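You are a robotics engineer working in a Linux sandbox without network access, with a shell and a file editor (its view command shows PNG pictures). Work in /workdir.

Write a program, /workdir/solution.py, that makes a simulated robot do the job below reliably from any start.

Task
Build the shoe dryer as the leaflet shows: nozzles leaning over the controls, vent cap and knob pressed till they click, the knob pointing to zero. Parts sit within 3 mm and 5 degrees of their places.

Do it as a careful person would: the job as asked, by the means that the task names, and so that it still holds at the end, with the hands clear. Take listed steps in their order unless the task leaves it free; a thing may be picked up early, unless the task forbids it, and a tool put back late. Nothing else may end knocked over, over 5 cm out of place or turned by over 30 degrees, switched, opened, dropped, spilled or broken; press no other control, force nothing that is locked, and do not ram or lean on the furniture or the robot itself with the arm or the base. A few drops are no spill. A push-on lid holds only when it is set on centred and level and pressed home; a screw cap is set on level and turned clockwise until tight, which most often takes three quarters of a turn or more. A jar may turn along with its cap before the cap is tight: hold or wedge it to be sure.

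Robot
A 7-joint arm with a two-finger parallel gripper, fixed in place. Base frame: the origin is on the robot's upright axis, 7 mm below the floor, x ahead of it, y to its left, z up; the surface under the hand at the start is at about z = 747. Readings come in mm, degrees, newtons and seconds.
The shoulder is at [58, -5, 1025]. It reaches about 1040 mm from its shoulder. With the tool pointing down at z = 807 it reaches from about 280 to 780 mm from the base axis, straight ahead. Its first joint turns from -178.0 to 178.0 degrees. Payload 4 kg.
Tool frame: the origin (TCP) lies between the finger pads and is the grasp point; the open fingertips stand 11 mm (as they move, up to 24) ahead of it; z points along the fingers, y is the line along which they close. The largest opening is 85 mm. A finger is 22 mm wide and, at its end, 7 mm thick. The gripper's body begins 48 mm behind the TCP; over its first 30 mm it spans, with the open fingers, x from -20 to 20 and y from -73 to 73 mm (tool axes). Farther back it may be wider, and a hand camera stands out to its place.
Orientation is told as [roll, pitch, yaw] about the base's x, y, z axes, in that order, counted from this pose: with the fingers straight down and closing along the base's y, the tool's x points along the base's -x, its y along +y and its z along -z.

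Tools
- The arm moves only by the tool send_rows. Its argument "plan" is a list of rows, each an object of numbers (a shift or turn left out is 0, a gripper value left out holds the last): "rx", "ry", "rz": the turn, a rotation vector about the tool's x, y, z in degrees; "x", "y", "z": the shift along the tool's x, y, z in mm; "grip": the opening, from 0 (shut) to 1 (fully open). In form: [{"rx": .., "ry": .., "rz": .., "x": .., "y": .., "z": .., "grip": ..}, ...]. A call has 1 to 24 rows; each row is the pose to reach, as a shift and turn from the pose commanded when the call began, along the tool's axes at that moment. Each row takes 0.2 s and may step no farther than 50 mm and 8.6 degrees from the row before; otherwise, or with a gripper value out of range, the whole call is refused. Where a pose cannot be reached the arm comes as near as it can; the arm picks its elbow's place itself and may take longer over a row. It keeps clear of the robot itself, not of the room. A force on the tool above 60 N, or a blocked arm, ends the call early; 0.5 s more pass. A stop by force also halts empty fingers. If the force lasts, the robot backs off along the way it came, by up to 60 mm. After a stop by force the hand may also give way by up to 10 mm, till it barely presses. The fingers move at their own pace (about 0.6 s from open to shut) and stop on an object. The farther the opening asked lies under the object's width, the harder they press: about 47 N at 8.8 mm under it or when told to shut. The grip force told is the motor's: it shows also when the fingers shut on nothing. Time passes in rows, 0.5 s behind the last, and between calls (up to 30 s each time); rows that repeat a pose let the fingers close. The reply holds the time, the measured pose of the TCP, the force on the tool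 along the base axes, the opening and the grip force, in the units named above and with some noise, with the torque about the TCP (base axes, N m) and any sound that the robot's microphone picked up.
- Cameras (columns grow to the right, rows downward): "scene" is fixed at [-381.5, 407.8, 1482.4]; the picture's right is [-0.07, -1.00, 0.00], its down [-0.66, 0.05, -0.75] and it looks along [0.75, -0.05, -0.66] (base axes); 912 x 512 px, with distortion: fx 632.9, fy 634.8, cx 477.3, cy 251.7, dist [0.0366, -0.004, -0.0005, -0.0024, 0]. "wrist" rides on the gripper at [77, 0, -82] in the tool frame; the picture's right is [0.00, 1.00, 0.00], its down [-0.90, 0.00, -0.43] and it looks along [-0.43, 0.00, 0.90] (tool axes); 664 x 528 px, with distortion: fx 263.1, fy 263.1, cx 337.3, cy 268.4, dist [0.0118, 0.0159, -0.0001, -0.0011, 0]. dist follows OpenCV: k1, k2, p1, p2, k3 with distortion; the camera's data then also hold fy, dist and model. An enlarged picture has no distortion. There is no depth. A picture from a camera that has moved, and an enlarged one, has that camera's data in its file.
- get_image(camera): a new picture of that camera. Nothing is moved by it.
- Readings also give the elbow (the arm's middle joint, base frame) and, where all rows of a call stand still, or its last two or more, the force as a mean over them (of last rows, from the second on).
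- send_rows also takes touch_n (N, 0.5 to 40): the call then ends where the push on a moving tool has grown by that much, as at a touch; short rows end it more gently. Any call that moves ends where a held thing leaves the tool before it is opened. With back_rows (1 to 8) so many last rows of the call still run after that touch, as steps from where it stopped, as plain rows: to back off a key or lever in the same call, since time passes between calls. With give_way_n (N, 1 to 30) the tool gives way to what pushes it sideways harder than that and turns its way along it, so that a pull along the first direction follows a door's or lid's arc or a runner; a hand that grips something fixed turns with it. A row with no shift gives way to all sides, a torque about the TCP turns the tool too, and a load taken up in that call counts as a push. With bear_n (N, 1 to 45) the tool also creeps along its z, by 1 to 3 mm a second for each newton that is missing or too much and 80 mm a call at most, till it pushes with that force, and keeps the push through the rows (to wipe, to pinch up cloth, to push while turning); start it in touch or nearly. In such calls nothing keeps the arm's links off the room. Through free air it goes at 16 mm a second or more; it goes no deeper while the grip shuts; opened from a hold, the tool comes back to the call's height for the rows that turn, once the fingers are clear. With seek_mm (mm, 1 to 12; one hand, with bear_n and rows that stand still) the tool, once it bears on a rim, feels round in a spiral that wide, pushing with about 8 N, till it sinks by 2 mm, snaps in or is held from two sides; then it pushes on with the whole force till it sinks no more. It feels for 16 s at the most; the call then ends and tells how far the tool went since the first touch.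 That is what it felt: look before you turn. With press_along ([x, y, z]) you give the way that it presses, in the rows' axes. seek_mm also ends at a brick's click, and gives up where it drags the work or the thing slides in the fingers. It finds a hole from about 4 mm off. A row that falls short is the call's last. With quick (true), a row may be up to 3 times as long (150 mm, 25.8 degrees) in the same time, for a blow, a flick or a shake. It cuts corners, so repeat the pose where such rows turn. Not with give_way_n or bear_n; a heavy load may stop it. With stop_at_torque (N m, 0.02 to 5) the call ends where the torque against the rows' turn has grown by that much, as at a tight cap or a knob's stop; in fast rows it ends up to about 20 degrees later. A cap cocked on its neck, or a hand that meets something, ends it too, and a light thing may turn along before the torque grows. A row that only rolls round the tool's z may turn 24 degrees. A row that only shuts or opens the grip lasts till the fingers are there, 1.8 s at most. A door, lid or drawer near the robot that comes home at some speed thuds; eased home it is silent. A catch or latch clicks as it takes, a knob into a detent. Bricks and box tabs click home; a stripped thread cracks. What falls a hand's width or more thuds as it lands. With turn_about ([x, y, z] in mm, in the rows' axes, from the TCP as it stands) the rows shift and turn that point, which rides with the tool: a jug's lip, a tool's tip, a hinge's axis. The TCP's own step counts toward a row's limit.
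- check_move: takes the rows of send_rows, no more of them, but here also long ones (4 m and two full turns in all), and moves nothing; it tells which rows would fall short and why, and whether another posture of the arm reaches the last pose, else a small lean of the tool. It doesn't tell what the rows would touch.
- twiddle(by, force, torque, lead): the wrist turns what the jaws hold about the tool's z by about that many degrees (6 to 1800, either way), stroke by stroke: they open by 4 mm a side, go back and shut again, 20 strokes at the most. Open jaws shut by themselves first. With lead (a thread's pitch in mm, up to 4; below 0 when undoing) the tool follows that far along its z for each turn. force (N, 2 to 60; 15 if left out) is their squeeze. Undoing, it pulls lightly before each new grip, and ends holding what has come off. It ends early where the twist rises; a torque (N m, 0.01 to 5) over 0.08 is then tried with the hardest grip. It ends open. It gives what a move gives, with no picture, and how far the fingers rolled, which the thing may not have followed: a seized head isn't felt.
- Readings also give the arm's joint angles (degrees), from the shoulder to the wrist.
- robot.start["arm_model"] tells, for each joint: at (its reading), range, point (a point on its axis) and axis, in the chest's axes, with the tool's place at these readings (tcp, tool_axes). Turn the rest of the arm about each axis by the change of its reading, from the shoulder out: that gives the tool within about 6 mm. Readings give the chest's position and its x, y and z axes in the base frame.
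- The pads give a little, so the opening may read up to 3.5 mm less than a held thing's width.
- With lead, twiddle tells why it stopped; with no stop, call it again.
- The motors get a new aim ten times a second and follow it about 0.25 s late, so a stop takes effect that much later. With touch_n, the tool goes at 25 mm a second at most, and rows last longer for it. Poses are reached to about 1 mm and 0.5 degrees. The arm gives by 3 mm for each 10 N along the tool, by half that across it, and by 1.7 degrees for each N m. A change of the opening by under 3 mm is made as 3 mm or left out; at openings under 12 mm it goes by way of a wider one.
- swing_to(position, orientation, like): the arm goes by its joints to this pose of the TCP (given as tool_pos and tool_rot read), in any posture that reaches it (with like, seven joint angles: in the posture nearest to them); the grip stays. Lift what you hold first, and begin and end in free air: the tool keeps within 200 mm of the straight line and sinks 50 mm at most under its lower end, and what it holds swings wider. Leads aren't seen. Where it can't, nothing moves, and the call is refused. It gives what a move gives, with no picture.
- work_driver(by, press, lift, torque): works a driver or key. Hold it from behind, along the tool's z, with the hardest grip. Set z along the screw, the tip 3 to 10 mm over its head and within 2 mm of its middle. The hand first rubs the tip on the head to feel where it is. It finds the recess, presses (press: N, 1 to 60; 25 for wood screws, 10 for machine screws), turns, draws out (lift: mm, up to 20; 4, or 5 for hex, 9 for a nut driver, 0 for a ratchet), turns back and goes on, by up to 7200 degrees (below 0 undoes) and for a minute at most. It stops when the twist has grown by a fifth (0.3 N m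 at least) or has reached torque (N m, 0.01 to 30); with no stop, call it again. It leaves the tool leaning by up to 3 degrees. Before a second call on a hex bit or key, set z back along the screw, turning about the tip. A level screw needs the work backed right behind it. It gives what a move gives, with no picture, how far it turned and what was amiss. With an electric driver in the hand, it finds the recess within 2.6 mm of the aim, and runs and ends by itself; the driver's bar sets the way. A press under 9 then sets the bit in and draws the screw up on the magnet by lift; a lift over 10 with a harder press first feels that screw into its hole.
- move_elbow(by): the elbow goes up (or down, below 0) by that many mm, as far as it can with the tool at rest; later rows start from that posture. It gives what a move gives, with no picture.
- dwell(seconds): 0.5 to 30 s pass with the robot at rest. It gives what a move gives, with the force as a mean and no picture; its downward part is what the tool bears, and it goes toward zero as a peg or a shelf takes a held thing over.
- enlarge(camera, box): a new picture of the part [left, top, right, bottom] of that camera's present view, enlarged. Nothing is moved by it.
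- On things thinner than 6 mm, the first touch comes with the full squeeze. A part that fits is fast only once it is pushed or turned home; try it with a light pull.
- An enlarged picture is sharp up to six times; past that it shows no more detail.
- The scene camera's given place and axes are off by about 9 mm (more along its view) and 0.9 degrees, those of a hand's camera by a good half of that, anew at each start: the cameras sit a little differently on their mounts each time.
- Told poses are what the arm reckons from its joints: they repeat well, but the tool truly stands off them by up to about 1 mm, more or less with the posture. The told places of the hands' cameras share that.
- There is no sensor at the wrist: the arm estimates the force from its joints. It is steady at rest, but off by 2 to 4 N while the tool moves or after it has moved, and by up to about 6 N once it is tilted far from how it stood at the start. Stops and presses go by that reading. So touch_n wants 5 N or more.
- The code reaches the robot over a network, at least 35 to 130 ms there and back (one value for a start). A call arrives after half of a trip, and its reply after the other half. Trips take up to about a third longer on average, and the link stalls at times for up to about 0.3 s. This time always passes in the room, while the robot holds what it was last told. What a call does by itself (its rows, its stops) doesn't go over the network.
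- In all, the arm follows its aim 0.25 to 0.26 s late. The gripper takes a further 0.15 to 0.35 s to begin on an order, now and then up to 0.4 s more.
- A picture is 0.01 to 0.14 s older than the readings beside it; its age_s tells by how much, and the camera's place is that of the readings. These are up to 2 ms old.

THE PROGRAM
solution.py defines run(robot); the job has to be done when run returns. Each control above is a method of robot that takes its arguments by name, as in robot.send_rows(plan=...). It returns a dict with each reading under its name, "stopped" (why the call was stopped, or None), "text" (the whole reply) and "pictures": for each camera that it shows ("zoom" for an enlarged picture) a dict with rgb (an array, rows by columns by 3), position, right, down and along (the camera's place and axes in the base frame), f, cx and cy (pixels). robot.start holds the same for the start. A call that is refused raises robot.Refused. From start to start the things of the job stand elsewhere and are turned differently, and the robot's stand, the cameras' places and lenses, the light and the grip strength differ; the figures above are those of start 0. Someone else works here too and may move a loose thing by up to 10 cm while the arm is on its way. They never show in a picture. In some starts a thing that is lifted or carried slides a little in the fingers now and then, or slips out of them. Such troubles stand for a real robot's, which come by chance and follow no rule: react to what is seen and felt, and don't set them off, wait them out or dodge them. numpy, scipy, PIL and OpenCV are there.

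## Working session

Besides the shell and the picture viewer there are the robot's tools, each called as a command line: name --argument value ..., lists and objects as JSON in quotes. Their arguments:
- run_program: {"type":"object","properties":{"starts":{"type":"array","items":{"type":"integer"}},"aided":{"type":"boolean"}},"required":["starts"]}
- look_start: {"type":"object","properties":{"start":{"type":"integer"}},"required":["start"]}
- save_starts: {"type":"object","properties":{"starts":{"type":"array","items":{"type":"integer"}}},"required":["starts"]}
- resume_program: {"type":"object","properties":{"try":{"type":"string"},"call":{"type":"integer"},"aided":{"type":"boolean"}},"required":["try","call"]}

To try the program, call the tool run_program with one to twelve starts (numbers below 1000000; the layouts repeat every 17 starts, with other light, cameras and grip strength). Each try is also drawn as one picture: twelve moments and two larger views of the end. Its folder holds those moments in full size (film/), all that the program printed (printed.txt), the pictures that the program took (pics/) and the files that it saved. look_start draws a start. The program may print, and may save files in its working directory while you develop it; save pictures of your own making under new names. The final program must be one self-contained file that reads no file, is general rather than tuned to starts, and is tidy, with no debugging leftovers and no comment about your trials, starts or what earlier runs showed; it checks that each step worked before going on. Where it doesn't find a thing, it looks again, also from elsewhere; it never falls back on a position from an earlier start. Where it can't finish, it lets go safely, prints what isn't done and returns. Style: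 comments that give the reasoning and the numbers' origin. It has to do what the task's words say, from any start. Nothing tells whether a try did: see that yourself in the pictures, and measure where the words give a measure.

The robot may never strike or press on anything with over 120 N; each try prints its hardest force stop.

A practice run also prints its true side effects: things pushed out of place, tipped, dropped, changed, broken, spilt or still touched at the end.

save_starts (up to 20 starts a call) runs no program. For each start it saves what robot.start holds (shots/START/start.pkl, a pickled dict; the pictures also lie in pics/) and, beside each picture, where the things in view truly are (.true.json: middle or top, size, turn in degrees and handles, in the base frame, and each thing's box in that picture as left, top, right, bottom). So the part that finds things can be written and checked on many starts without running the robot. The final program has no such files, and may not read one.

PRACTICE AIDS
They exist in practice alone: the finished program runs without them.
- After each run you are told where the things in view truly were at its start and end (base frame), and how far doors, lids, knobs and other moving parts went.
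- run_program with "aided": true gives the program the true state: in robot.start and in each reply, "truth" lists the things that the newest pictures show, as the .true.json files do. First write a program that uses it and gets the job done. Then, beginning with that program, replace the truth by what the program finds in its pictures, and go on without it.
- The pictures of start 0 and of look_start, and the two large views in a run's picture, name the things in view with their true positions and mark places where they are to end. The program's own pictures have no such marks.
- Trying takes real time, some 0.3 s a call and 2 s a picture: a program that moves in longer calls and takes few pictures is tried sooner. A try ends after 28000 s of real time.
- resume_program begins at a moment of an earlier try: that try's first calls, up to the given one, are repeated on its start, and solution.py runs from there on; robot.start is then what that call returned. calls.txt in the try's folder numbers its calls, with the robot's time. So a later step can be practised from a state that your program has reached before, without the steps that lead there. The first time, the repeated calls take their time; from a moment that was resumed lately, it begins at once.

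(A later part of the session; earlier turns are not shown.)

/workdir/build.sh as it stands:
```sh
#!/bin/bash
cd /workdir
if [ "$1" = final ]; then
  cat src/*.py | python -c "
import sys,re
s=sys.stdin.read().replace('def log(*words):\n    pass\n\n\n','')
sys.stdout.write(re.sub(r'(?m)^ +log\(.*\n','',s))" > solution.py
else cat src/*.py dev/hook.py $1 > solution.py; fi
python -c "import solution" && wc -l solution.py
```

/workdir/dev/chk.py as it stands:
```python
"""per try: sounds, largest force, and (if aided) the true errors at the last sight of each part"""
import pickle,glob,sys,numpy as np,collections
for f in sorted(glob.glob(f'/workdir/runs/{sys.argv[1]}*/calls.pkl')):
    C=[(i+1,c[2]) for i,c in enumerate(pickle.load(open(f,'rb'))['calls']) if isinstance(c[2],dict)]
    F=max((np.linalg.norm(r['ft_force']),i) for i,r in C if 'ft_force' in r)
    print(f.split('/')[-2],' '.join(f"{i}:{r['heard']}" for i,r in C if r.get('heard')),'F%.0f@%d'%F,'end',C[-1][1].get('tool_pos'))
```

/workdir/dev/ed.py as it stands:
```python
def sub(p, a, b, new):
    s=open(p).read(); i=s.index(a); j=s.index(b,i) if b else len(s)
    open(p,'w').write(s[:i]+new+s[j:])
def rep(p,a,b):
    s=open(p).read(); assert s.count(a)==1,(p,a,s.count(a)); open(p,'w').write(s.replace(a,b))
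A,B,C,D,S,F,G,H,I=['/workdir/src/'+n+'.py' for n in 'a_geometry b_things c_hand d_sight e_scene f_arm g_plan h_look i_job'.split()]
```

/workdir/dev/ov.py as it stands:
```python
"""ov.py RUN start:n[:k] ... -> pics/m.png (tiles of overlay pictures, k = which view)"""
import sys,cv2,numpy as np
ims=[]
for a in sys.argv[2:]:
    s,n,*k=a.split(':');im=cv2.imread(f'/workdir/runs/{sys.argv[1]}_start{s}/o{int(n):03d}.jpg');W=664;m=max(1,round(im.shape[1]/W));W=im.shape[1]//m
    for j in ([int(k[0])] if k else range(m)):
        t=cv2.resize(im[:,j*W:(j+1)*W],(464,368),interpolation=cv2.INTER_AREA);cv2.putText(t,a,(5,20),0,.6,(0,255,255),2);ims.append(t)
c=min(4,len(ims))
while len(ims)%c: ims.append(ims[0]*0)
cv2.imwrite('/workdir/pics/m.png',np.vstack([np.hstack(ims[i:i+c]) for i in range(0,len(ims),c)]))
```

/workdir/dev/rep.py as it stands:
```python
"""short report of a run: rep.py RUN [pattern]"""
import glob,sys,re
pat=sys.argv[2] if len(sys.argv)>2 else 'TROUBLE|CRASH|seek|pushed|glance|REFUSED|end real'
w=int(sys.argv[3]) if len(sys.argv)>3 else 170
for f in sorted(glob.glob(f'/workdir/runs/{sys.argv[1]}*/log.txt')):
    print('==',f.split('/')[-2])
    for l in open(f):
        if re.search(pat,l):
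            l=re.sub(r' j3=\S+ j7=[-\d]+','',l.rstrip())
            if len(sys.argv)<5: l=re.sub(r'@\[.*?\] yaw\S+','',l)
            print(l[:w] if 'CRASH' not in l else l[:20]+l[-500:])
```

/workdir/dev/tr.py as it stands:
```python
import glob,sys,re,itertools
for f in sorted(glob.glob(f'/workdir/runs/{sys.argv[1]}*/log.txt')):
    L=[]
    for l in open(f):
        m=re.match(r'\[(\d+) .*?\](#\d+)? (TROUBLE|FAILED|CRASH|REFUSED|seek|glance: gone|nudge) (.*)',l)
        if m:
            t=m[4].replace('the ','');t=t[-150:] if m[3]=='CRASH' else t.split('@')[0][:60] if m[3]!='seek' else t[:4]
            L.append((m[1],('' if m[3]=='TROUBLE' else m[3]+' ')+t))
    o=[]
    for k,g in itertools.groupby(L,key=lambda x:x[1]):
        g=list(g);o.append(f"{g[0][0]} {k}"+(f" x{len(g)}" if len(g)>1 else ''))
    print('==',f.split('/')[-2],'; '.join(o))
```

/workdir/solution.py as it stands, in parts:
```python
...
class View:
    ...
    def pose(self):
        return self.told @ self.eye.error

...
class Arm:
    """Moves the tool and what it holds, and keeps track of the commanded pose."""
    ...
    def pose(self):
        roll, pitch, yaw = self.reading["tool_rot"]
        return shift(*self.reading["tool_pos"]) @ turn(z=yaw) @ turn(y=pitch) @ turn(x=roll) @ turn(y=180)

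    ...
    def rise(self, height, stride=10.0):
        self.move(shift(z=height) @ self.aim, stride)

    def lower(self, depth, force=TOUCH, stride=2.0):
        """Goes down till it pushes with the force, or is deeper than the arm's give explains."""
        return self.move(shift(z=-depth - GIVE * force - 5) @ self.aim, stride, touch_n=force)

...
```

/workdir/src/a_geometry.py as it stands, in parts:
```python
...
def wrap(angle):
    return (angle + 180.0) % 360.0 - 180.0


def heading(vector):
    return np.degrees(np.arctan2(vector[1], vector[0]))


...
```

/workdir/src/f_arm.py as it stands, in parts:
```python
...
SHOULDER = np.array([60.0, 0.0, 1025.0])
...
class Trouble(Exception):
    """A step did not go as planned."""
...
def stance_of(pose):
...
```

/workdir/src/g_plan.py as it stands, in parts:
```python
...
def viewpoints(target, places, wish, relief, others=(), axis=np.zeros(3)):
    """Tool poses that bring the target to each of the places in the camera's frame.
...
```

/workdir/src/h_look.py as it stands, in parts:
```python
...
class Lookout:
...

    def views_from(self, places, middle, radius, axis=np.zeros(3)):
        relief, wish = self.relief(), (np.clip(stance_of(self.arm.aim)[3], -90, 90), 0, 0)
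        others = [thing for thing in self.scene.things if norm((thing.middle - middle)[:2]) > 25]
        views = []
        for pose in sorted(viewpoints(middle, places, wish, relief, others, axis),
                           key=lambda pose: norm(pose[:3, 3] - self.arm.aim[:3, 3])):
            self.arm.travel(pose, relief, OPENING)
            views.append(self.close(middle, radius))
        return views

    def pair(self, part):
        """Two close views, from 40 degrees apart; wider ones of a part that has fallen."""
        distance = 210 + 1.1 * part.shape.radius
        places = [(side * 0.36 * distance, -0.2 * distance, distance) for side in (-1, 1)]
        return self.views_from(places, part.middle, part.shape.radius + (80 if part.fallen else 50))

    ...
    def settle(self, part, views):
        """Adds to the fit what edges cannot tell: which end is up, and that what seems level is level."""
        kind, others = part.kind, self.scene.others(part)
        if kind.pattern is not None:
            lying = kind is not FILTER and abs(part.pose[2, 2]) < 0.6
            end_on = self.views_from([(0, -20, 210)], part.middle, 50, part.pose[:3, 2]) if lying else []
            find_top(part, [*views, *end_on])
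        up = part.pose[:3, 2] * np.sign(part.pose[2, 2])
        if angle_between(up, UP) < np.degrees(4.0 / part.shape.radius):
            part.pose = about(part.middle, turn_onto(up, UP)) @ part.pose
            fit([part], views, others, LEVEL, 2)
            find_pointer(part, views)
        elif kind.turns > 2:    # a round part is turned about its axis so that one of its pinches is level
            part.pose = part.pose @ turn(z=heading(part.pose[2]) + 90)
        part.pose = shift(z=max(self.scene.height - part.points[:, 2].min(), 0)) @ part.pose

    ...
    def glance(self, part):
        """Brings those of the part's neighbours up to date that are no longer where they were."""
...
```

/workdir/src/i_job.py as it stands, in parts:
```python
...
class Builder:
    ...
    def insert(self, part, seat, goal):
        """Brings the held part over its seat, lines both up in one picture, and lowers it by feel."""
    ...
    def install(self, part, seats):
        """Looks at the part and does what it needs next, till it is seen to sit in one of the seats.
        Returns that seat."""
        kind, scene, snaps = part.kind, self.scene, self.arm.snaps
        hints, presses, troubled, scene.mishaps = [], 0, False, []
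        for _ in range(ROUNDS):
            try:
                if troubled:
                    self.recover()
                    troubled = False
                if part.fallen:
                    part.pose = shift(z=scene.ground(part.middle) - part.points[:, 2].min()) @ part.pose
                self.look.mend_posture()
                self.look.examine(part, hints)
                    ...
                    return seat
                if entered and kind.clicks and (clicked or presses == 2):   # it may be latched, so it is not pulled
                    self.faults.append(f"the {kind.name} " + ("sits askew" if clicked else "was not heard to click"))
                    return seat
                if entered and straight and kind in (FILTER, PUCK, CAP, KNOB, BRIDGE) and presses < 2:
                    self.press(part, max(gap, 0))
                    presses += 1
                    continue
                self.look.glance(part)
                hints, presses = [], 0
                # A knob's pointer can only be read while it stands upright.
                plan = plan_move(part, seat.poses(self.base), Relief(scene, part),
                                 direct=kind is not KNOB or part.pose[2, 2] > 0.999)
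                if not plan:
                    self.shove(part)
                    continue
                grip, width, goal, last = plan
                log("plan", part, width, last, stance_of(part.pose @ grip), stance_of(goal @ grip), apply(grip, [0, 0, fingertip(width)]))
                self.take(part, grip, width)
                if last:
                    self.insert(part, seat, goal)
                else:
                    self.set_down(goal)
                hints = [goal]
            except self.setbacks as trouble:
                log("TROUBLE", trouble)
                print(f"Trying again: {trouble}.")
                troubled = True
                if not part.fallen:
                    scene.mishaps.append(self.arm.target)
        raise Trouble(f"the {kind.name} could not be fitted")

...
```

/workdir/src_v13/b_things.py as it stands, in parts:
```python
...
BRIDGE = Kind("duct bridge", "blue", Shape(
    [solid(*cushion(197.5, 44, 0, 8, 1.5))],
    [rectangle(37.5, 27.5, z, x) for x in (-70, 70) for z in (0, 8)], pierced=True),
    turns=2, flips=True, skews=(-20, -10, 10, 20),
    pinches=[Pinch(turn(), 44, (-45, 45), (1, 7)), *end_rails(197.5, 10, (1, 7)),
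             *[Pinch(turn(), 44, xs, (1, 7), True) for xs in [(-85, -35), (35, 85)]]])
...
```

run_program --starts '[102,103,104,105,106,107,108,109,110,111,112,113]'

```text
start 102: the program ran to its end; ended at 483 s after 279 calls; force stops 0; side effects: none; picture: runs/014_start102/film.png
truly, at the start (base frame, mm): dryer base middle [430.0, 354.0, 791.0], turned -59.0 degrees; drip collar middle [231.0, 406.0, 754.0], turned 169.0 degrees; air duct middle [235.0, 613.0, 799.0], turned -160.0 degrees; nozzle middle [75.0, 610.0, 783.0], turned -35.0 degrees; drip collar middle [590.0, 391.0, 754.0], turned 97.0 degrees; air duct middle [665.0, 286.0, 799.0], turned 66.0 degrees; nozzle middle [603.0, 29.0, 783.0], turned -98.0 degrees; duct bridge middle [341.0, 215.0, 759.0], turned -56.0 degrees; air filter middle [268.0, 641.0, 775.0], turned -56.0 degrees; cedar puck middle [694.0, 122.0, 758.0], turned -15.0 degrees; vent cap middle [603.0, 219.0, 755.0], turned -139.0 degrees; timer knob middle [454.0, 618.0, 756.0], turned -88.0 degrees
truly, at the end (base frame, mm): dryer base middle [430.0, 354.0, 791.0], turned -59.0 degrees; drip collar middle [422.0, 430.0, 806.0], turned 121.0 degrees; air duct middle [421.0, 431.0, 865.0], turned 121.0 degrees; nozzle middle [413.0, 426.0, 932.0], turned -59.0 degrees; drip collar middle [494.0, 310.0, 806.0], turned 121.0 degrees; air duct middle [493.0, 310.0, 865.0], turned 121.0 degrees; nozzle middle [485.0, 306.0, 932.0], turned -59.0 degrees; duct bridge middle [458.0, 370.0, 892.0], turned 121.0 degrees; air filter middle [349.0, 398.0, 793.0], turned -59.0 degrees; vent cap middle [395.0, 334.0, 809.0], turned -37.0 degrees; timer knob middle [433.0, 263.0, 809.0], turned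 -60.0 degrees
The shoe dryer is built.

start 103: the program ran to its end; ended at 588 s after 323 calls; force stops 0; side effects: none; picture: runs/014_start103/film.png
truly, at the start (base frame, mm): dryer base middle [668.0, 238.0, 782.0], turned 32.0 degrees; drip collar middle [614.0, 474.0, 745.0], turned -49.0 degrees; air duct middle [322.0, 499.0, 790.0], turned -138.0 degrees; nozzle middle [322.0, 391.0, 774.0], turned -15.0 degrees; drip collar middle [740.0, -189.0, 745.0], turned 161.0 degrees; air duct middle [865.0, 177.0, 790.0], turned -27.0 degrees; nozzle middle [672.0, 31.0, 774.0], turned 180.0 degrees; duct bridge middle [449.0, 253.0, 749.0], turned -56.0 degrees; air filter middle [445.0, 516.0, 766.0], turned -57.0 degrees; cedar puck middle [564.0, 75.0, 749.0], turned -124.0 degrees; vent cap middle [831.0, -28.0, 746.0], turned -103.0 degrees; timer knob middle [519.0, 414.0, 747.0], turned -179.0 degrees
truly, at the end (base frame, mm): dryer base middle [668.0, 238.0, 782.0], turned 32.0 degrees; drip collar middle [592.0, 228.0, 797.0], turned -148.0 degrees; air duct middle [592.0, 228.0, 856.0], turned -148.0 degrees; nozzle middle [716.0, 294.0, 923.0], turned 32.0 degrees; drip collar middle [711.0, 302.0, 797.0], turned -148.0 degrees; air duct middle [711.0, 302.0, 856.0], turned 32.0 degrees; nozzle middle [597.0, 220.0, 923.0], turned 32.0 degrees; duct bridge middle [652.0, 265.0, 883.0], turned -148.0 degrees; air filter middle [626.0, 157.0, 784.0], turned 32.0 degrees; vent cap middle [690.0, 204.0, 799.0], turned -11.0 degrees; timer knob middle [760.0, 243.0, 800.0], turned 32.0 degrees
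The shoe dryer is built.

start 104: the program ran to its end; ended at 481 s after 274 calls; force stops 0; side effects: none; picture: runs/014_start104/film.png
truly, at the start (base frame, mm): dryer base middle [421.0, 431.0, 783.0], turned -48.0 degrees; drip collar middle [263.0, 820.0, 746.0], turned -120.0 degrees; air duct middle [202.0, 460.0, 792.0], turned -57.0 degrees; nozzle middle [312.0, 592.0, 775.0], turned 27.0 degrees; drip collar middle [670.0, 120.0, 746.0], turned -98.0 degrees; air duct middle [545.0, 184.0, 792.0], turned 47.0 degrees; nozzle middle [618.0, 364.0, 775.0], turned 149.0 degrees; duct bridge middle [330.0, 342.0, 755.0], turned -46.0 degrees; air filter middle [222.0, 645.0, 767.0], turned -49.0 degrees; cedar puck middle [615.0, 247.0, 750.0], turned -134.0 degrees; vent cap middle [429.0, 189.0, 748.0], turned -151.0 degrees; timer knob middle [486.0, 599.0, 748.0], turned 108.0 degrees
truly, at the end (base frame, mm): dryer base middle [421.0, 431.0, 783.0], turned -48.0 degrees; drip collar middle [398.0, 505.0, 798.0], turned -48.0 degrees; air duct middle [399.0, 505.0, 857.0], turned -48.0 degrees; nozzle middle [391.0, 499.0, 924.0], turned -48.0 degrees; drip collar middle [492.0, 401.0, 798.0], turned -48.0 degrees; air duct middle [492.0, 401.0, 857.0], turned 132.0 degrees; nozzle middle [485.0, 394.0, 924.0], turned -48.0 degrees; duct bridge middle [445.0, 453.0, 884.0], turned -48.0 degrees; air filter middle [334.0, 459.0, 785.0], turned -48.0 degrees; vent cap middle [391.0, 404.0, 800.0], turned -107.0 degrees; timer knob middle [442.0, 342.0, 801.0], turned -48.0 degrees
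The shoe dryer is built.

start 105: the program ran to its end; ended at 525 s after 282 calls; force stops 0; side effects: none; picture: runs/014_start105/film.png
truly, at the start (base frame, mm): dryer base middle [340.0, 432.0, 777.0], turned -34.0 degrees; drip collar middle [165.0, 527.0, 740.0], turned 68.0 degrees; air duct middle [57.0, 409.0, 786.0], turned 4.0 degrees; nozzle middle [1.0, 503.0, 769.0], turned -44.0 degrees; drip collar middle [476.0, 211.0, 740.0], turned -43.0 degrees; air duct middle [546.0, 350.0, 786.0], turned 138.0 degrees; nozzle middle [548.0, 134.0, 769.0], turned 146.0 degrees; duct bridge middle [214.0, 345.0, 749.0], turned -27.0 degrees; air filter middle [55.0, 620.0, 761.0], turned -33.0 degrees; cedar puck middle [631.0, 315.0, 744.0], turned 72.0 degrees; vent cap middle [434.0, 550.0, 742.0], turned 101.0 degrees; timer knob middle [202.0, 759.0, 742.0], turned 119.0 degrees
truly, at the end (base frame, mm): dryer base middle [340.0, 432.0, 777.0], turned -34.0 degrees; drip collar middle [300.0, 498.0, 792.0], turned -34.0 degrees; air duct middle [300.0, 498.0, 852.0], turned -34.0 degrees; nozzle middle [295.0, 490.0, 918.0], turned -34.0 degrees; drip collar middle [417.0, 421.0, 792.0], turned -34.0 degrees; air duct middle [417.0, 420.0, 852.0], turned 146.0 degrees; nozzle middle [411.0, 412.0, 918.0], turned -34.0 degrees; duct bridge middle [358.0, 459.0, 878.0], turned -34.0 degrees; air filter middle [250.0, 437.0, 780.0], turned -34.0 degrees; vent cap middle [318.0, 399.0, 794.0], turned 140.0 degrees; timer knob middle [382.0, 351.0, 795.0], turned -34.0 degrees
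Trying again: the hand cannot get at the duct bridge.
The shoe dryer is built.

start 106: the program ran to its end; ended at 622 s after 341 calls; force stops 0; side effects: none; picture: runs/014_start106/film.png
truly, at the start (base frame, mm): dryer base middle [597.0, 34.0, 781.0], turned 98.0 degrees; drip collar middle [602.0, 312.0, 744.0], turned 178.0 degrees; air duct middle [577.0, 386.0, 790.0], turned 158.0 degrees; nozzle middle [424.0, 503.0, 773.0], turned -176.0 degrees; drip collar middle [435.0, -174.0, 744.0], turned 106.0 degrees; air duct middle [706.0, -398.0, 790.0], turned -95.0 degrees; nozzle middle [653.0, -208.0, 773.0], turned -120.0 degrees; duct bridge middle [392.0, 123.0, 748.0], turned -71.0 degrees; air filter middle [509.0, 363.0, 765.0], turned -80.0 degrees; cedar puck middle [724.0, 56.0, 748.0], turned -3.0 degrees; vent cap middle [743.0, -110.0, 746.0], turned -167.0 degrees; timer knob middle [354.0, 316.0, 746.0], turned -103.0 degrees
truly, at the end (base frame, mm): dryer base middle [597.0, 34.0, 781.0], turned 98.0 degrees; drip collar middle [556.0, 100.0, 796.0], turned 98.0 degrees; air duct middle [556.0, 100.0, 855.0], turned 98.0 degrees; nozzle middle [565.0, 101.0, 922.0], turned 98.0 degrees; drip collar middle [575.0, -39.0, 796.0], turned 98.0 degrees; air duct middle [575.0, -39.0, 855.0], turned -82.0 degrees; nozzle middle [585.0, -38.0, 922.0], turned 98.0 degrees; duct bridge middle [565.0, 30.0, 882.0], turned 98.0 degrees; air filter middle [653.0, -37.0, 783.0], turned 98.0 degrees; vent cap middle [637.0, 40.0, 798.0], turned -143.0 degrees; timer knob middle [630.0, 119.0, 799.0], turned 98.0 degrees
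Trying again: the nozzle is no longer where it was.
The shoe dryer is built.

start 107: the program ran to its end; ended at 575 s after 306 calls; force stops 0; side effects: none; picture: runs/014_start107/film.png
truly, at the start (base frame, mm): dryer base middle [560.0, 283.0, 787.0], turned -67.0 degrees; drip collar middle [285.0, 390.0, 750.0], turned -45.0 degrees; air duct middle [478.0, 456.0, 795.0], turned 70.0 degrees; nozzle middle [314.0, 519.0, 779.0], turned -70.0 degrees; drip collar middle [711.0, 141.0, 750.0], turned 39.0 degrees; air duct middle [665.0, 44.0, 795.0], turned -130.0 degrees; nozzle middle [591.0, -22.0, 779.0], turned 32.0 degrees; duct bridge middle [381.0, 243.0, 757.0], turned -59.0 degrees; air filter middle [376.0, 593.0, 771.0], turned -58.0 degrees; cedar puck middle [807.0, 197.0, 754.0], turned 78.0 degrees; vent cap middle [902.0, 142.0, 751.0], turned -53.0 degrees; timer knob middle [445.0, 525.0, 752.0], turned -14.0 degrees
truly, at the end (base frame, mm): dryer base middle [560.0, 283.0, 787.0], turned -67.0 degrees; drip collar middle [563.0, 360.0, 802.0], turned -67.0 degrees; air duct middle [563.0, 360.0, 861.0], turned 113.0 degrees; nozzle middle [554.0, 356.0, 927.0], turned -67.0 degrees; drip collar middle [618.0, 231.0, 802.0], turned 113.0 degrees; air duct middle [618.0, 231.0, 861.0], turned -67.0 degrees; nozzle middle [609.0, 227.0, 927.0], turned -67.0 degrees; duct bridge middle [591.0, 296.0, 887.0], turned 113.0 degrees; air filter middle [487.0, 338.0, 789.0], turned -67.0 degrees; vent cap middle [524.0, 267.0, 803.0], turned 18.0 degrees; timer knob middle [551.0, 192.0, 804.0], turned -66.0 degrees
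The shoe dryer is built.

start 108: the program ran to its end; ended at 563 s after 307 calls; force stops 0; side effects: none; picture: runs/014_start108/film.png
truly, at the start (base frame, mm): dryer base middle [570.0, 159.0, 774.0], turned 6.0 degrees; drip collar middle [535.0, 413.0, 737.0], turned -128.0 degrees; air duct middle [489.0, 281.0, 783.0], turned -106.0 degrees; nozzle middle [469.0, 568.0, 766.0], turned -59.0 degrees; drip collar middle [690.0, -110.0, 737.0], turned -170.0 degrees; air duct middle [393.0, -15.0, 783.0], turned -79.0 degrees; nozzle middle [478.0, -243.0, 766.0], turned -63.0 degrees; duct bridge middle [351.0, 133.0, 745.0], turned -75.0 degrees; air filter middle [443.0, 485.0, 758.0], turned -75.0 degrees; cedar puck middle [420.0, -100.0, 741.0], turned -168.0 degrees; vent cap middle [707.0, 19.0, 739.0], turned -159.0 degrees; timer knob middle [680.0, 529.0, 739.0], turned -174.0 degrees
truly, at the end (base frame, mm): dryer base middle [570.0, 159.0, 774.0], turned 6.0 degrees; drip collar middle [498.0, 183.0, 789.0], turned -174.0 degrees; air duct middle [498.0, 183.0, 849.0], turned -174.0 degrees; nozzle middle [499.0, 174.0, 915.0], turned 6.0 degrees; drip collar middle [637.0, 199.0, 789.0], turned -174.0 degrees; air duct middle [637.0, 199.0, 849.0], turned 6.0 degrees; nozzle middle [638.0, 190.0, 915.0], turned 6.0 degrees; duct bridge middle [567.0, 191.0, 875.0], turned -174.0 degrees; air filter middle [499.0, 105.0, 776.0], turned -174.0 degrees; vent cap middle [575.0, 119.0, 791.0], turned 143.0 degrees; timer knob middle [655.0, 124.0, 792.0], turned 7.0 degrees
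The shoe dryer is built.

start 109: the program ran to its end; ended at 490 s after 277 calls; force stops 0; side effects: none; picture: runs/014_start109/film.png
truly, at the start (base frame, mm): dryer base middle [509.0, 368.0, 792.0], turned 63.0 degrees; drip collar middle [323.0, 549.0, 755.0], turned -142.0 degrees; air duct middle [194.0, 415.0, 801.0], turned -45.0 degrees; nozzle middle [308.0, 663.0, 784.0], turned 55.0 degrees; drip collar middle [584.0, 181.0, 755.0], turned -41.0 degrees; air duct middle [315.0, 371.0, 801.0], turned -175.0 degrees; nozzle middle [644.0, 286.0, 784.0], turned -80.0 degrees; duct bridge middle [338.0, 248.0, 764.0], turned -32.0 degrees; air filter middle [120.0, 577.0, 776.0], turned -31.0 degrees; cedar puck middle [724.0, 113.0, 759.0], turned -173.0 degrees; vent cap middle [729.0, 333.0, 757.0], turned 47.0 degrees; timer knob middle [44.0, 507.0, 757.0], turned -45.0 degrees
truly, at the end (base frame, mm): dryer base middle [509.0, 368.0, 792.0], turned 63.0 degrees; drip collar middle [513.0, 446.0, 807.0], turned -117.0 degrees; air duct middle [512.0, 446.0, 867.0], turned -117.0 degrees; nozzle middle [521.0, 441.0, 933.0], turned 63.0 degrees; drip collar middle [449.0, 321.0, 807.0], turned 63.0 degrees; air duct middle [448.0, 321.0, 867.0], turned -117.0 degrees; nozzle middle [457.0, 317.0, 933.0], turned 63.0 degrees; duct bridge middle [481.0, 383.0, 893.0], turned 63.0 degrees; air filter middle [514.0, 278.0, 795.0], turned -117.0 degrees; vent cap middle [544.0, 350.0, 809.0], turned 38.0 degrees; timer knob middle [585.0, 419.0, 810.0], turned 63.0 degrees
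The shoe dryer is built.

start 110: the program ran to its end; ended at 543 s after 281 calls; force stops 0; side effects: none; picture: runs/014_start110/film.png
truly, at the start (base frame, mm): dryer base middle [410.0, 464.0, 793.0], turned -38.0 degrees; drip collar middle [206.0, 565.0, 756.0], turned 133.0 degrees; air duct middle [255.0, 694.0, 801.0], turned -117.0 degrees; nozzle middle [22.0, 521.0, 785.0], turned -135.0 degrees; drip collar middle [576.0, 353.0, 756.0], turned -177.0 degrees; air duct middle [656.0, 324.0, 801.0], turned 25.0 degrees; nozzle middle [598.0, 208.0, 785.0], turned 156.0 degrees; duct bridge middle [318.0, 343.0, 765.0], turned -32.0 degrees; air filter middle [124.0, 636.0, 777.0], turned -32.0 degrees; cedar puck middle [619.0, 426.0, 760.0], turned 151.0 degrees; vent cap middle [677.0, 158.0, 757.0], turned 72.0 degrees; timer knob middle [44.0, 649.0, 758.0], turned -37.0 degrees
truly, at the end (base frame, mm): dryer base middle [410.0, 464.0, 793.0], turned -38.0 degrees; drip collar middle [374.0, 533.0, 808.0], turned 142.0 degrees; air duct middle [373.0, 532.0, 867.0], turned -38.0 degrees; nozzle middle [368.0, 524.0, 934.0], turned -38.0 degrees; drip collar middle [485.0, 447.0, 808.0], turned 142.0 degrees; air duct middle [485.0, 447.0, 867.0], turned -37.0 degrees; nozzle middle [479.0, 439.0, 934.0], turned -37.0 degrees; duct bridge middle [429.0, 490.0, 894.0], turned 143.0 degrees; air filter middle [319.0, 475.0, 795.0], turned -38.0 degrees; vent cap middle [385.0, 432.0, 809.0], turned 122.0 degrees; timer knob middle [446.0, 380.0, 811.0], turned -37.0 degrees
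The shoe dryer is built.

start 111: the program ran to its end; ended at 504 s after 276 calls; force stops 0; side effects: none; picture: runs/014_start111/film.png
truly, at the start (base frame, mm): dryer base middle [438.0, 431.0, 793.0], turned 68.0 degrees; drip collar middle [348.0, 589.0, 756.0], turned 179.0 degrees; air duct middle [262.0, 453.0, 801.0], turned -54.0 degrees; nozzle middle [180.0, 748.0, 785.0], turned -164.0 degrees; drip collar middle [531.0, 134.0, 756.0], turned 56.0 degrees; air duct middle [572.0, 317.0, 801.0], turned -95.0 degrees; nozzle middle [656.0, 304.0, 785.0], turned 138.0 degrees; duct bridge middle [342.0, 242.0, 765.0], turned -34.0 degrees; air filter middle [146.0, 560.0, 777.0], turned -34.0 degrees; cedar puck middle [675.0, 172.0, 760.0], turned 121.0 degrees; vent cap middle [766.0, 491.0, 757.0], turned 89.0 degrees; timer knob middle [172.0, 351.0, 758.0], turned -116.0 degrees
truly, at the end (base frame, mm): dryer base middle [438.0, 431.0, 793.0], turned 68.0 degrees; drip collar middle [435.0, 508.0, 808.0], turned -112.0 degrees; air duct middle [381.0, 379.0, 867.0], turned -112.0 degrees; nozzle middle [444.0, 504.0, 934.0], turned 68.0 degrees; drip collar middle [382.0, 379.0, 808.0], turned 67.0 degrees; air duct middle [435.0, 507.0, 867.0], turned -113.0 degrees; nozzle middle [390.0, 375.0, 934.0], turned 68.0 degrees; duct bridge middle [408.0, 443.0, 894.0], turned 68.0 degrees; air filter middle [451.0, 342.0, 795.0], turned -113.0 degrees; vent cap middle [475.0, 415.0, 809.0], turned 155.0 degrees; timer knob middle [509.0, 488.0, 811.0], turned 67.0 degrees
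The shoe dryer is built.

start 112: the program ran to its end; ended at 633 s after 335 calls; force stops 0; side effects: none; picture: runs/014_start112/film.png
truly, at the start (base frame, mm): dryer base middle [477.0, 458.0, 776.0], turned -131.0 degrees; drip collar middle [375.0, 653.0, 739.0], turned -99.0 degrees; air duct middle [197.0, 528.0, 785.0], turned -165.0 degrees; nozzle middle [129.0, 609.0, 768.0], turned -145.0 degrees; drip collar middle [598.0, 284.0, 739.0], turned -109.0 degrees; air duct middle [489.0, 134.0, 785.0], turned -108.0 degrees; nozzle middle [571.0, 11.0, 768.0], turned 86.0 degrees; duct bridge middle [347.0, 228.0, 744.0], turned -50.0 degrees; air filter middle [266.0, 624.0, 760.0], turned -51.0 degrees; cedar puck middle [786.0, 239.0, 743.0], turned -152.0 degrees; vent cap middle [659.0, 85.0, 741.0], turned 39.0 degrees; timer knob middle [160.0, 670.0, 741.0], turned 87.0 degrees
truly, at the end (base frame, mm): dryer base middle [477.0, 458.0, 776.0], turned -131.0 degrees; drip collar middle [547.0, 491.0, 791.0], turned -130.0 degrees; air duct middle [456.0, 384.0, 850.0], turned -131.0 degrees; nozzle middle [449.0, 390.0, 917.0], turned -131.0 degrees; drip collar middle [456.0, 384.0, 791.0], turned -131.0 degrees; air duct middle [547.0, 490.0, 850.0], turned -130.0 degrees; nozzle middle [540.0, 496.0, 917.0], turned -130.0 degrees; duct bridge middle [501.0, 437.0, 877.0], turned -130.0 degrees; air filter middle [492.0, 547.0, 778.0], turned -131.0 degrees; vent cap middle [446.0, 484.0, 793.0], turned 72.0 degrees; timer knob middle [391.0, 426.0, 794.0], turned -130.0 degrees
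Trying again: the nozzle slipped out of the fingers.
The shoe dryer is built.

start 113: the program ran to its end; ended at 482 s after 272 calls; force stops 0; side effects: none; picture: runs/014_start113/film.png
truly, at the start (base frame, mm): dryer base middle [430.0, 467.0, 792.0], turned -128.0 degrees; drip collar middle [177.0, 566.0, 755.0], turned -154.0 degrees; air duct middle [307.0, 613.0, 800.0], turned -64.0 degrees; nozzle middle [54.0, 741.0, 784.0], turned -11.0 degrees; drip collar middle [555.0, 345.0, 755.0], turned -133.0 degrees; air duct middle [758.0, 348.0, 800.0], turned -151.0 degrees; nozzle middle [562.0, 138.0, 784.0], turned 172.0 degrees; duct bridge middle [378.0, 259.0, 758.0], turned -41.0 degrees; air filter middle [94.0, 614.0, 776.0], turned -33.0 degrees; cedar puck middle [555.0, 257.0, 759.0], turned -78.0 degrees; vent cap middle [642.0, 343.0, 756.0], turned 85.0 degrees; timer knob middle [-16.0, 656.0, 757.0], turned 157.0 degrees
truly, at the end (base frame, mm): dryer base middle [430.0, 467.0, 792.0], turned -128.0 degrees; drip collar middle [499.0, 503.0, 806.0], turned -128.0 degrees; air duct middle [499.0, 503.0, 866.0], turned -128.0 degrees; nozzle middle [491.0, 509.0, 932.0], turned -128.0 degrees; drip collar middle [413.0, 392.0, 806.0], turned -128.0 degrees; air duct middle [413.0, 392.0, 866.0], turned -128.0 degrees; nozzle middle [405.0, 398.0, 932.0], turned -128.0 degrees; duct bridge middle [456.0, 448.0, 892.0], turned 52.0 degrees; air filter middle [442.0, 558.0, 794.0], turned -128.0 degrees; vent cap middle [399.0, 491.0, 808.0], turned 150.0 degrees; timer knob middle [347.0, 431.0, 809.0], turned -128.0 degrees
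The shoe dryer is built.
```

```bash
cd /workdir && python dev/chk.py 014; python dev/tr.py 014; python dev/rep.py 014_start102 "cap|press|puck" 200; python dev/rep.py 014_start105 "bridge" 200 x
```

```text
014_start102 90:snap 121:snap F5@206 end [354.6, 346.2, 1176.6]
014_start103 105:snap 135:snap F5@278 end [386.1, 317.6, 1166.4]
014_start104 85:snap 116:snap F5@116 end [469.2, 200.8, 1169.3]
014_start105 87:snap 118:snap F5@66 end [430.9, 264.2, 1163.8]
014_start106 125:snap 155:snap F3@236 end [467.7, 201.0, 1168.7]
014_start107 86:snap 117:snap F4@195 end [379.3, 323.6, 1171.4]
014_start108 85:snap 131:snap F5@131 end [443.4, 244.4, 1158.7]
014_start109 89:snap 120:snap F5@208 end [429.4, 265.9, 1178.4]
014_start110 86:snap 116:snap F3@57 end [273.2, 401.5, 1180.2]
014_start111 88:snap 119:snap F5@119 end [438.0, 253.0, 1179.9]
014_start112 89:snap 118:snap F5@195 end [472.9, 193.4, 1161.1]
014_start113 85:snap 116:snap F5@148 end [428.4, 267.2, 1177.7]
== 014_start102 
== 014_start103 
== 014_start104 
== 014_start105 230 hand cannot get at duct bridge
== 014_start106 276 nozzle is no longer where it was
== 014_start107 
== 014_start108 
== 014_start109 
== 014_start110 
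== 014_start111 
== 014_start112 292 nozzle slipped out of fingers
== 014_start113 
== 014_start102
[19 36s] spot cedar puck tilt0.0 0.75 0.82
[19 36s] spot vent cap tilt0.0 0.79 0.66
[49 90s]#11 recognise cedar puck tilt0.6 0.91 0.84 False
[49 90s] loose cedar puck tilt0.0 [299.0, -212.0, -39.0] [-0.01, 0.0, 14.37]
[50 90s] plan cedar puck tilt0.0 34 True [646.0, 11.0, 785.0, 4.0, -0.0, -0.0] [473.0, 45.0, 824.0, -14.0, 0.0, 0.0] [0.0, -0.0, 15.0]
[52 94s]#12 pregrasp cedar puck tilt0.0 1.00 [0.04, 0.45, -0.16]
[58 104s]#13 in hand cedar puck tilt0.1 0.95 [0.45, 1.33, -0.3] [-0.0, -0.0, 0.01]
[66 117s]#14 recognise cedar puck tilt1.1 0.90 0.75 False
[66 117s] check cedar puck tilt0.0 [0.27, 0.76, -0.64] [0.0, -0.0, 12.65]
[70 124s]#15 recognise vent cap tilt1.4 0.98 0.75 False
[70 124s]#16 top vent cap tilt1.4 [0.34, 0.06]
[70 124s] loose vent cap tilt0.0 [208.0, -115.0, -52.0] [0.0, -0.0, -11.7]
[71 124s] plan vent cap tilt0.0 44 True [580.0, 22.0, 772.0, -33.0, 0.0, 0.0] [469.0, 44.0, 823.0, 47.0, -0.0, 0.0] [-5.2, 3.0, 2.5]
[73 128s]#17 pregrasp vent cap tilt0.0 0.98 [0.51, 0.37, -0.17]
[79 137s]#18 in hand vent cap tilt0.3 0.97 [-0.12, -0.35, -0.26] [0.0, -0.0, -0.0]
[87 149s]#19 recognise vent cap tilt0.9 0.97 0.51 False
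[87 149s]#20 top vent cap tilt0.9 [0.31, 0.06]
[87 149s] check vent cap tilt0.0 [0.28, -0.06, 0.63] [0.01, -0.0, 0.11]
[90 158s] press 25 1.00 -0.10 [-1.9, -1.3, 3.0] snap stopped in row 15: the force on the tool changed by as much as was ask
[95 164s]#21 recognise vent cap tilt1.2 0.97 0.51 False
[95 164s]#22 top vent cap tilt1.2 [0.3, 0.06]
[95 164s] check vent cap tilt0.0 [0.19, -0.04, 0.58] [0.0, -0.01, 1.05]
[120 206s] press 25 1.00 0.30 [-0.8, -2.1, 2.4] None stopped in row 15: the force on the tool changed by as much as was ask
[121 211s] press 40 1.00 -1.10 [-0.2, 0.2, 2.1] snap stopped in row 18: the force on the tool changed by as much as was ask
== 014_start105
[19 36s] spot duct bridge@[213.8, 346.0, 748.6] yaw153.1 tilt8.5 0.65 0.90
[211 372s]#46 recognise duct bridge@[213.4, 344.3, 745.3] yaw151.7 tilt6.1 0.78 0.78 False
[212 372s] loose duct bridge@[213.4, 344.3, 747.8] yaw151.7 tilt6.1 [-146.0, -115.0, -130.0] [-4.2, -4.38, 5.72]
[213 372s] plan duct bridge@[213.4, 344.3, 747.8] yaw151.7 tilt6.1 44 True [379.0, 69.0, 764.0, 83.0, -2.0, -6.0] [549.0, 59.0, 896.0, 87.0, 0.0, -0.0] [18.6, -0.0, 0.5]
[215 381s]#47 pregrasp duct bridge@[214.7, 345.1, 748.2] yaw152.1 tilt6.1 0.89 [1.3, 0.82, 0.46]
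[221 391s]#48 in hand duct bridge@[359.4, 459.2, 928.6] yaw145.9 tilt2.0 0.92 [0.27, 0.42, -0.95] [-1.5, -0.74, 0.08]
[229 407s]#49 recognise duct bridge@[357.8, 458.6, 872.5] yaw-34.5 tilt39.4 0.68 0.63 False
[229 407s] loose duct bridge@[357.8, 458.6, 872.5] yaw-34.5 tilt39.4 [-1.05, -0.32, -5.01] [-32.0, 23.0, 0.0]
[230 407s] TROUBLE the hand cannot get at the duct bridge
[235 434s]#50 recognise duct bridge@[359.0, 459.7, 878.9] yaw145.8 tilt3.2 0.82 0.64 False
[235 434s] check duct bridge@[359.0, 459.7, 878.9] yaw145.8 tilt3.2 [0.21, 0.67, 1.19] [3.14, -0.5, -0.19]
```

View /workdir/runs/014_start102/film.png

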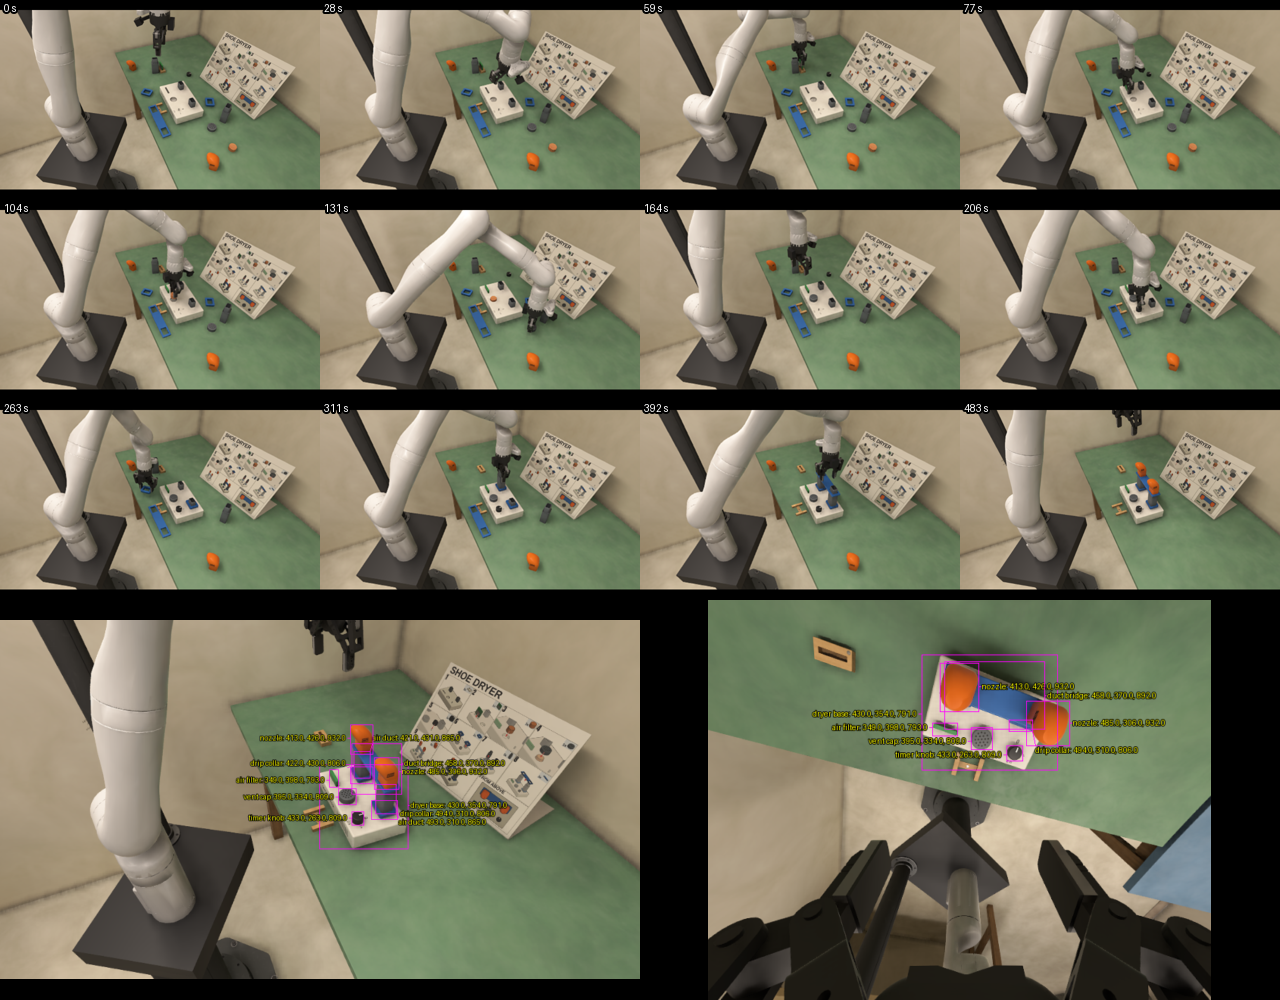

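```bash
cd /workdir && for f in runs/014*/log.txt; do grep -E "check vent cap|press|down" $f | sed -n '3,8p' | sed -E 's/.*\] check vent cap.*tilt[0-9.]+ (\[[^]]*\]).*/\1/; s/.*\] (press [0-9]+) [0-9.]+ ([-0-9.]+) \[.*\] (snap|None).*/\1 \2 \3/; s/.*\] (down [-0-9.]+).*/\1/' | tr '\n' ' '; echo; done; python dev/ov.py 014 105:49 105:50 102:21 102:14
```

```text
down 0.51 down 1.27 [0.28, -0.06, 0.63] press 25 -0.10 snap [0.19, -0.04, 0.58] down 0.63 
down 0.23 down 1.17 [0.16, 0.4, 1.28] press 25 -1.10 snap [0.06, 0.04, 0.03] down 1.31 
down 1.01 [-0.15, 0.5, 1.34] press 25 -1.00 snap [0.02, 0.37, 0.31] down 0.75 press 25 0.00 None 
down 1.15 [0.31, 0.23, 2.03] press 25 -1.30 snap [0.21, 0.05, 0.64] down 1.36 press 25 -0.20 None 
down 1.83 [0.3, 0.25, 1.39] press 25 -1.00 snap [0.01, -0.01, 0.1] down 1.39 press 25 -0.90 snap 
down 0.67 [-0.02, 0.31, 0.88] press 25 -1.50 snap [-0.12, 0.19, -0.05] down 0.96 press 25 0.00 None 
down 1.29 [0.2, -0.19, 0.77] press 25 -1.00 snap [-0.54, -0.22, -1.18] down 0.74 press 25 0.00 None 
down 1.19 [0.25, 0.42, 1.34] press 25 -1.10 snap [0.02, -0.01, 0.04] down 1.19 press 25 -1.30 snap 
down 1.27 [0.13, 0.64, 0.89] press 25 -1.00 snap [0.03, 0.56, -0.05] down 0.96 press 25 -1.30 snap 
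down 0.29 [0.13, 0.38, 1.1] press 25 -1.30 snap [0.0, -0.14, -0.37] down 0.79 press 25 -0.10 None 
down 1.69 [0.22, -0.13, 1.12] press 25 -1.20 snap [-0.01, 0.01, -0.07] down 0.85 press 25 -1.30 snap 
down 1.78 [0.26, 0.25, 1.16] press 25 -1.30 snap [-0.04, -0.04, -0.05] down 1.03 press 25 -1.40 snap 
```

View /workdir/pics/m.png

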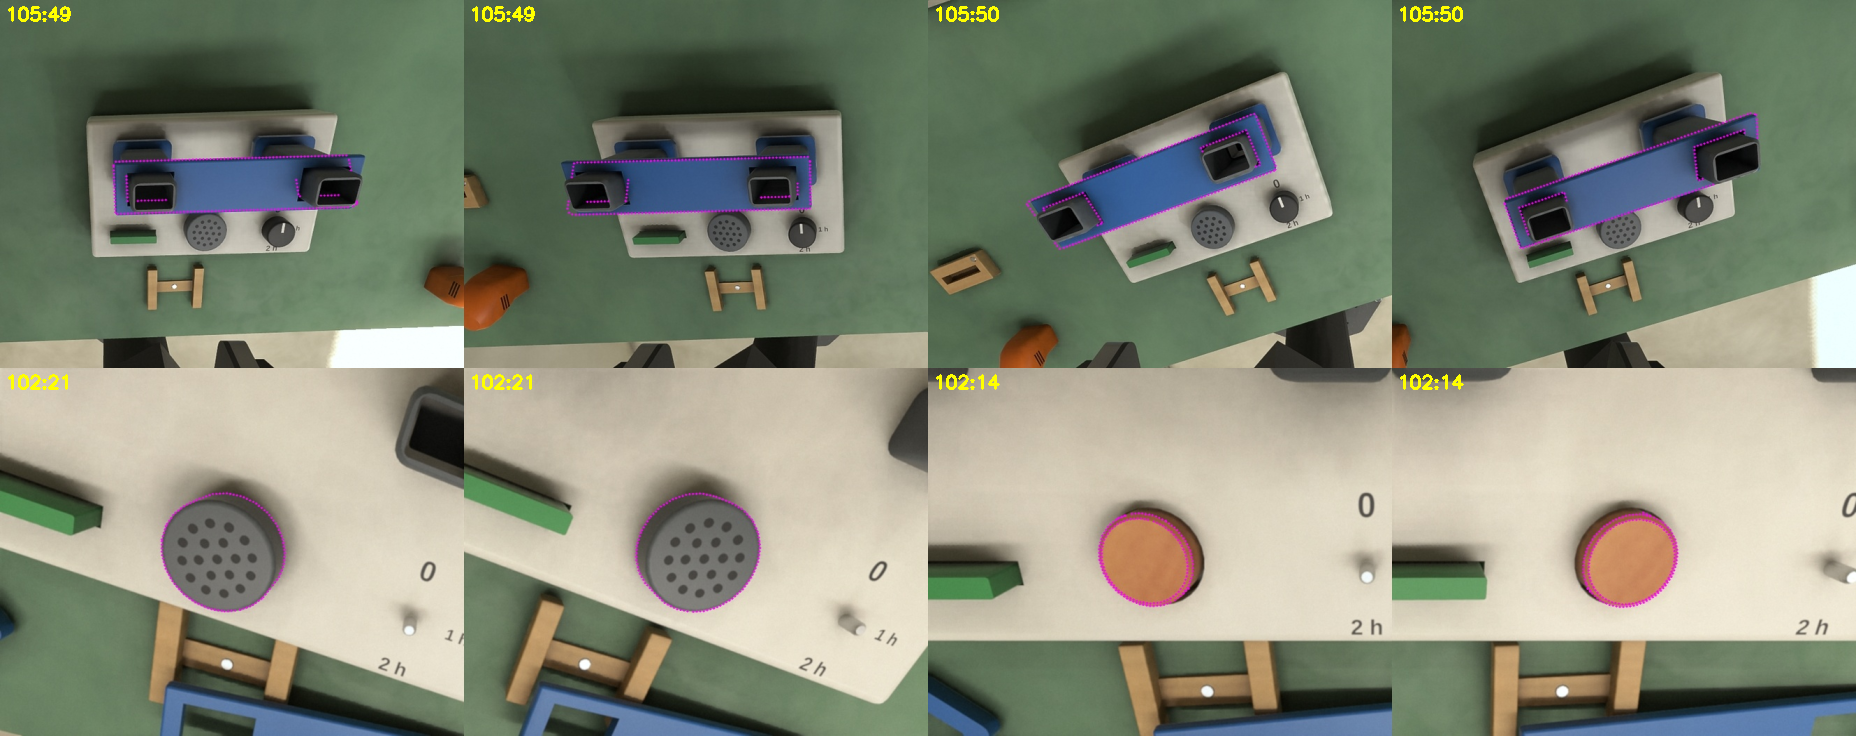

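```bash
cd /workdir && sed -n 86,93p runs/014_start102/calls.txt | cut -c1-200; cat src/a*.py src/b*.py src/c*.py src/d*.py src/e*.py src/f*.py > solution.py; cat >> solution.py <<'EOF'

def run(robot):
    arm = Arm(robot); z = arm.pose[2, 3]
    for force in (40, 40):
        arm.lower(1, force, 1.0); print(force, arm.pose[2, 3] - z, arm.reading.get("heard"), arm.reading["ft_force"], arm.reading["stopped"])
    arm.rise(200, 20); robot.get_image(camera="wrist")
EOF
```

```text
86 149.0 s send_rows
87 149.0 s enlarge
88 151.8 s send_rows
89 154.2 s send_rows
90 157.8 s send_rows
91 158.7 s send_rows
92 161.2 s send_rows
93 161.3 s enlarge
```

resume_program --try "014_start102" --call 90

```text
start 102: the program ran to its end; ended at 169 s after 4 calls; force stops 0; side effects: none; picture: runs/015_start102/film.png
truly, at the start (base frame, mm): dryer base middle [430.0, 354.0, 791.0], turned -59.0 degrees; drip collar middle [231.0, 406.0, 754.0], turned 169.0 degrees; air duct middle [235.0, 613.0, 799.0], turned -160.0 degrees; nozzle middle [75.0, 610.0, 783.0], turned -35.0 degrees; drip collar middle [590.0, 391.0, 754.0], turned 97.0 degrees; air duct middle [665.0, 286.0, 799.0], turned 66.0 degrees; nozzle middle [603.0, 29.0, 783.0], turned -98.0 degrees; duct bridge middle [341.0, 215.0, 759.0], turned -56.0 degrees; air filter middle [268.0, 641.0, 775.0], turned -56.0 degrees; cedar puck middle [694.0, 122.0, 758.0], turned -15.0 degrees; vent cap middle [603.0, 219.0, 755.0], turned -139.0 degrees; timer knob middle [454.0, 618.0, 756.0], turned -88.0 degrees
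truly, at the end (base frame, mm): dryer base middle [430.0, 354.0, 791.0], turned -59.0 degrees; drip collar middle [231.0, 406.0, 754.0], turned 169.0 degrees; air duct middle [235.0, 613.0, 799.0], turned -160.0 degrees; nozzle middle [75.0, 610.0, 783.0], turned -35.0 degrees; drip collar middle [590.0, 391.0, 754.0], turned 97.0 degrees; air duct middle [665.0, 286.0, 799.0], turned 66.0 degrees; nozzle middle [603.0, 29.0, 783.0], turned -98.0 degrees; duct bridge middle [341.0, 215.0, 759.0], turned -56.0 degrees; air filter middle [349.0, 398.0, 793.0], turned -59.0 degrees; vent cap middle [395.0, 334.0, 809.0], turned -37.0 degrees; timer knob middle [454.0, 618.0, 756.0], turned -88.0 degrees; leaflet middle [738.0, 528.0, 879.0], turned -46.0 degrees
40 0.09999999999990905 None [-2.5, -2.8, 2.8] stopped in row 19: the force on the tool changed by as much as was asked; the commanded pose now lies on the row's line, as far along as the tool got
40 0.09999999999990905 None [-1.6, -2.5, 3.4] stopped in row 18: the force on the tool changed by as much as was asked; the commanded pose now lies on the row's line, as far along as the tool got
```

```bash
cd /workdir && python - <<'EOF'
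import sys; sys.path.insert(0,'/workdir/dev')
from ed import *
rep(H,'''    def views_from(self, places, middle, radius, axis=np.zeros(3)):
        relief, wish = self.relief(), (np.clip(stance_of(self.arm.aim)[3], -90, 90), 0, 0)
        others =''','''    def views_from(self, places, part, radius, axis=np.zeros(3)):
        """Close views, with the part at each of the places in the camera's frame."""
        relief, middle, roll = self.relief(), part.middle, np.clip(stance_of(self.arm.aim)[3], -90, 90)
        if part.kind is BRIDGE:     # its long edges only tell their depth to views from either side
            roll = wrap(2 * (heading(part.pose[:, 0]) - heading(middle - SHOULDER))) / 2
        others =''')
rep(H,'viewpoints(middle, places, wish, relief, others, axis)','viewpoints(middle, places, (roll, 0, 0), relief, others, axis)')
rep(H,'self.views_from(places, part.middle, ','self.views_from(places, part, ')
rep(H,'self.views_from([(0, -20, 210)], part.middle, 50','self.views_from([(0, -20, 210)], part, 50')
rep(I,'''        hints, presses, troubled, scene.mishaps = [], 0, False, []
''','''        hints, presses, troubled, inserted, scene.mishaps = [], 0, False, False, []
''')
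rep(I,'''                self.look.glance(part)
''','''                if inserted:    # it was felt to go in, so it gets a look from elsewhere before it is taken out
                    inserted = False
                    raise Trouble(f"the {kind.name} does not seem to sit right")
                self.look.glance(part)
''')
rep(I,'''                hints = [goal]
''','''                hints, inserted = [goal], last
''')
EOF
./build.sh
```

```text
1862 solution.py
```

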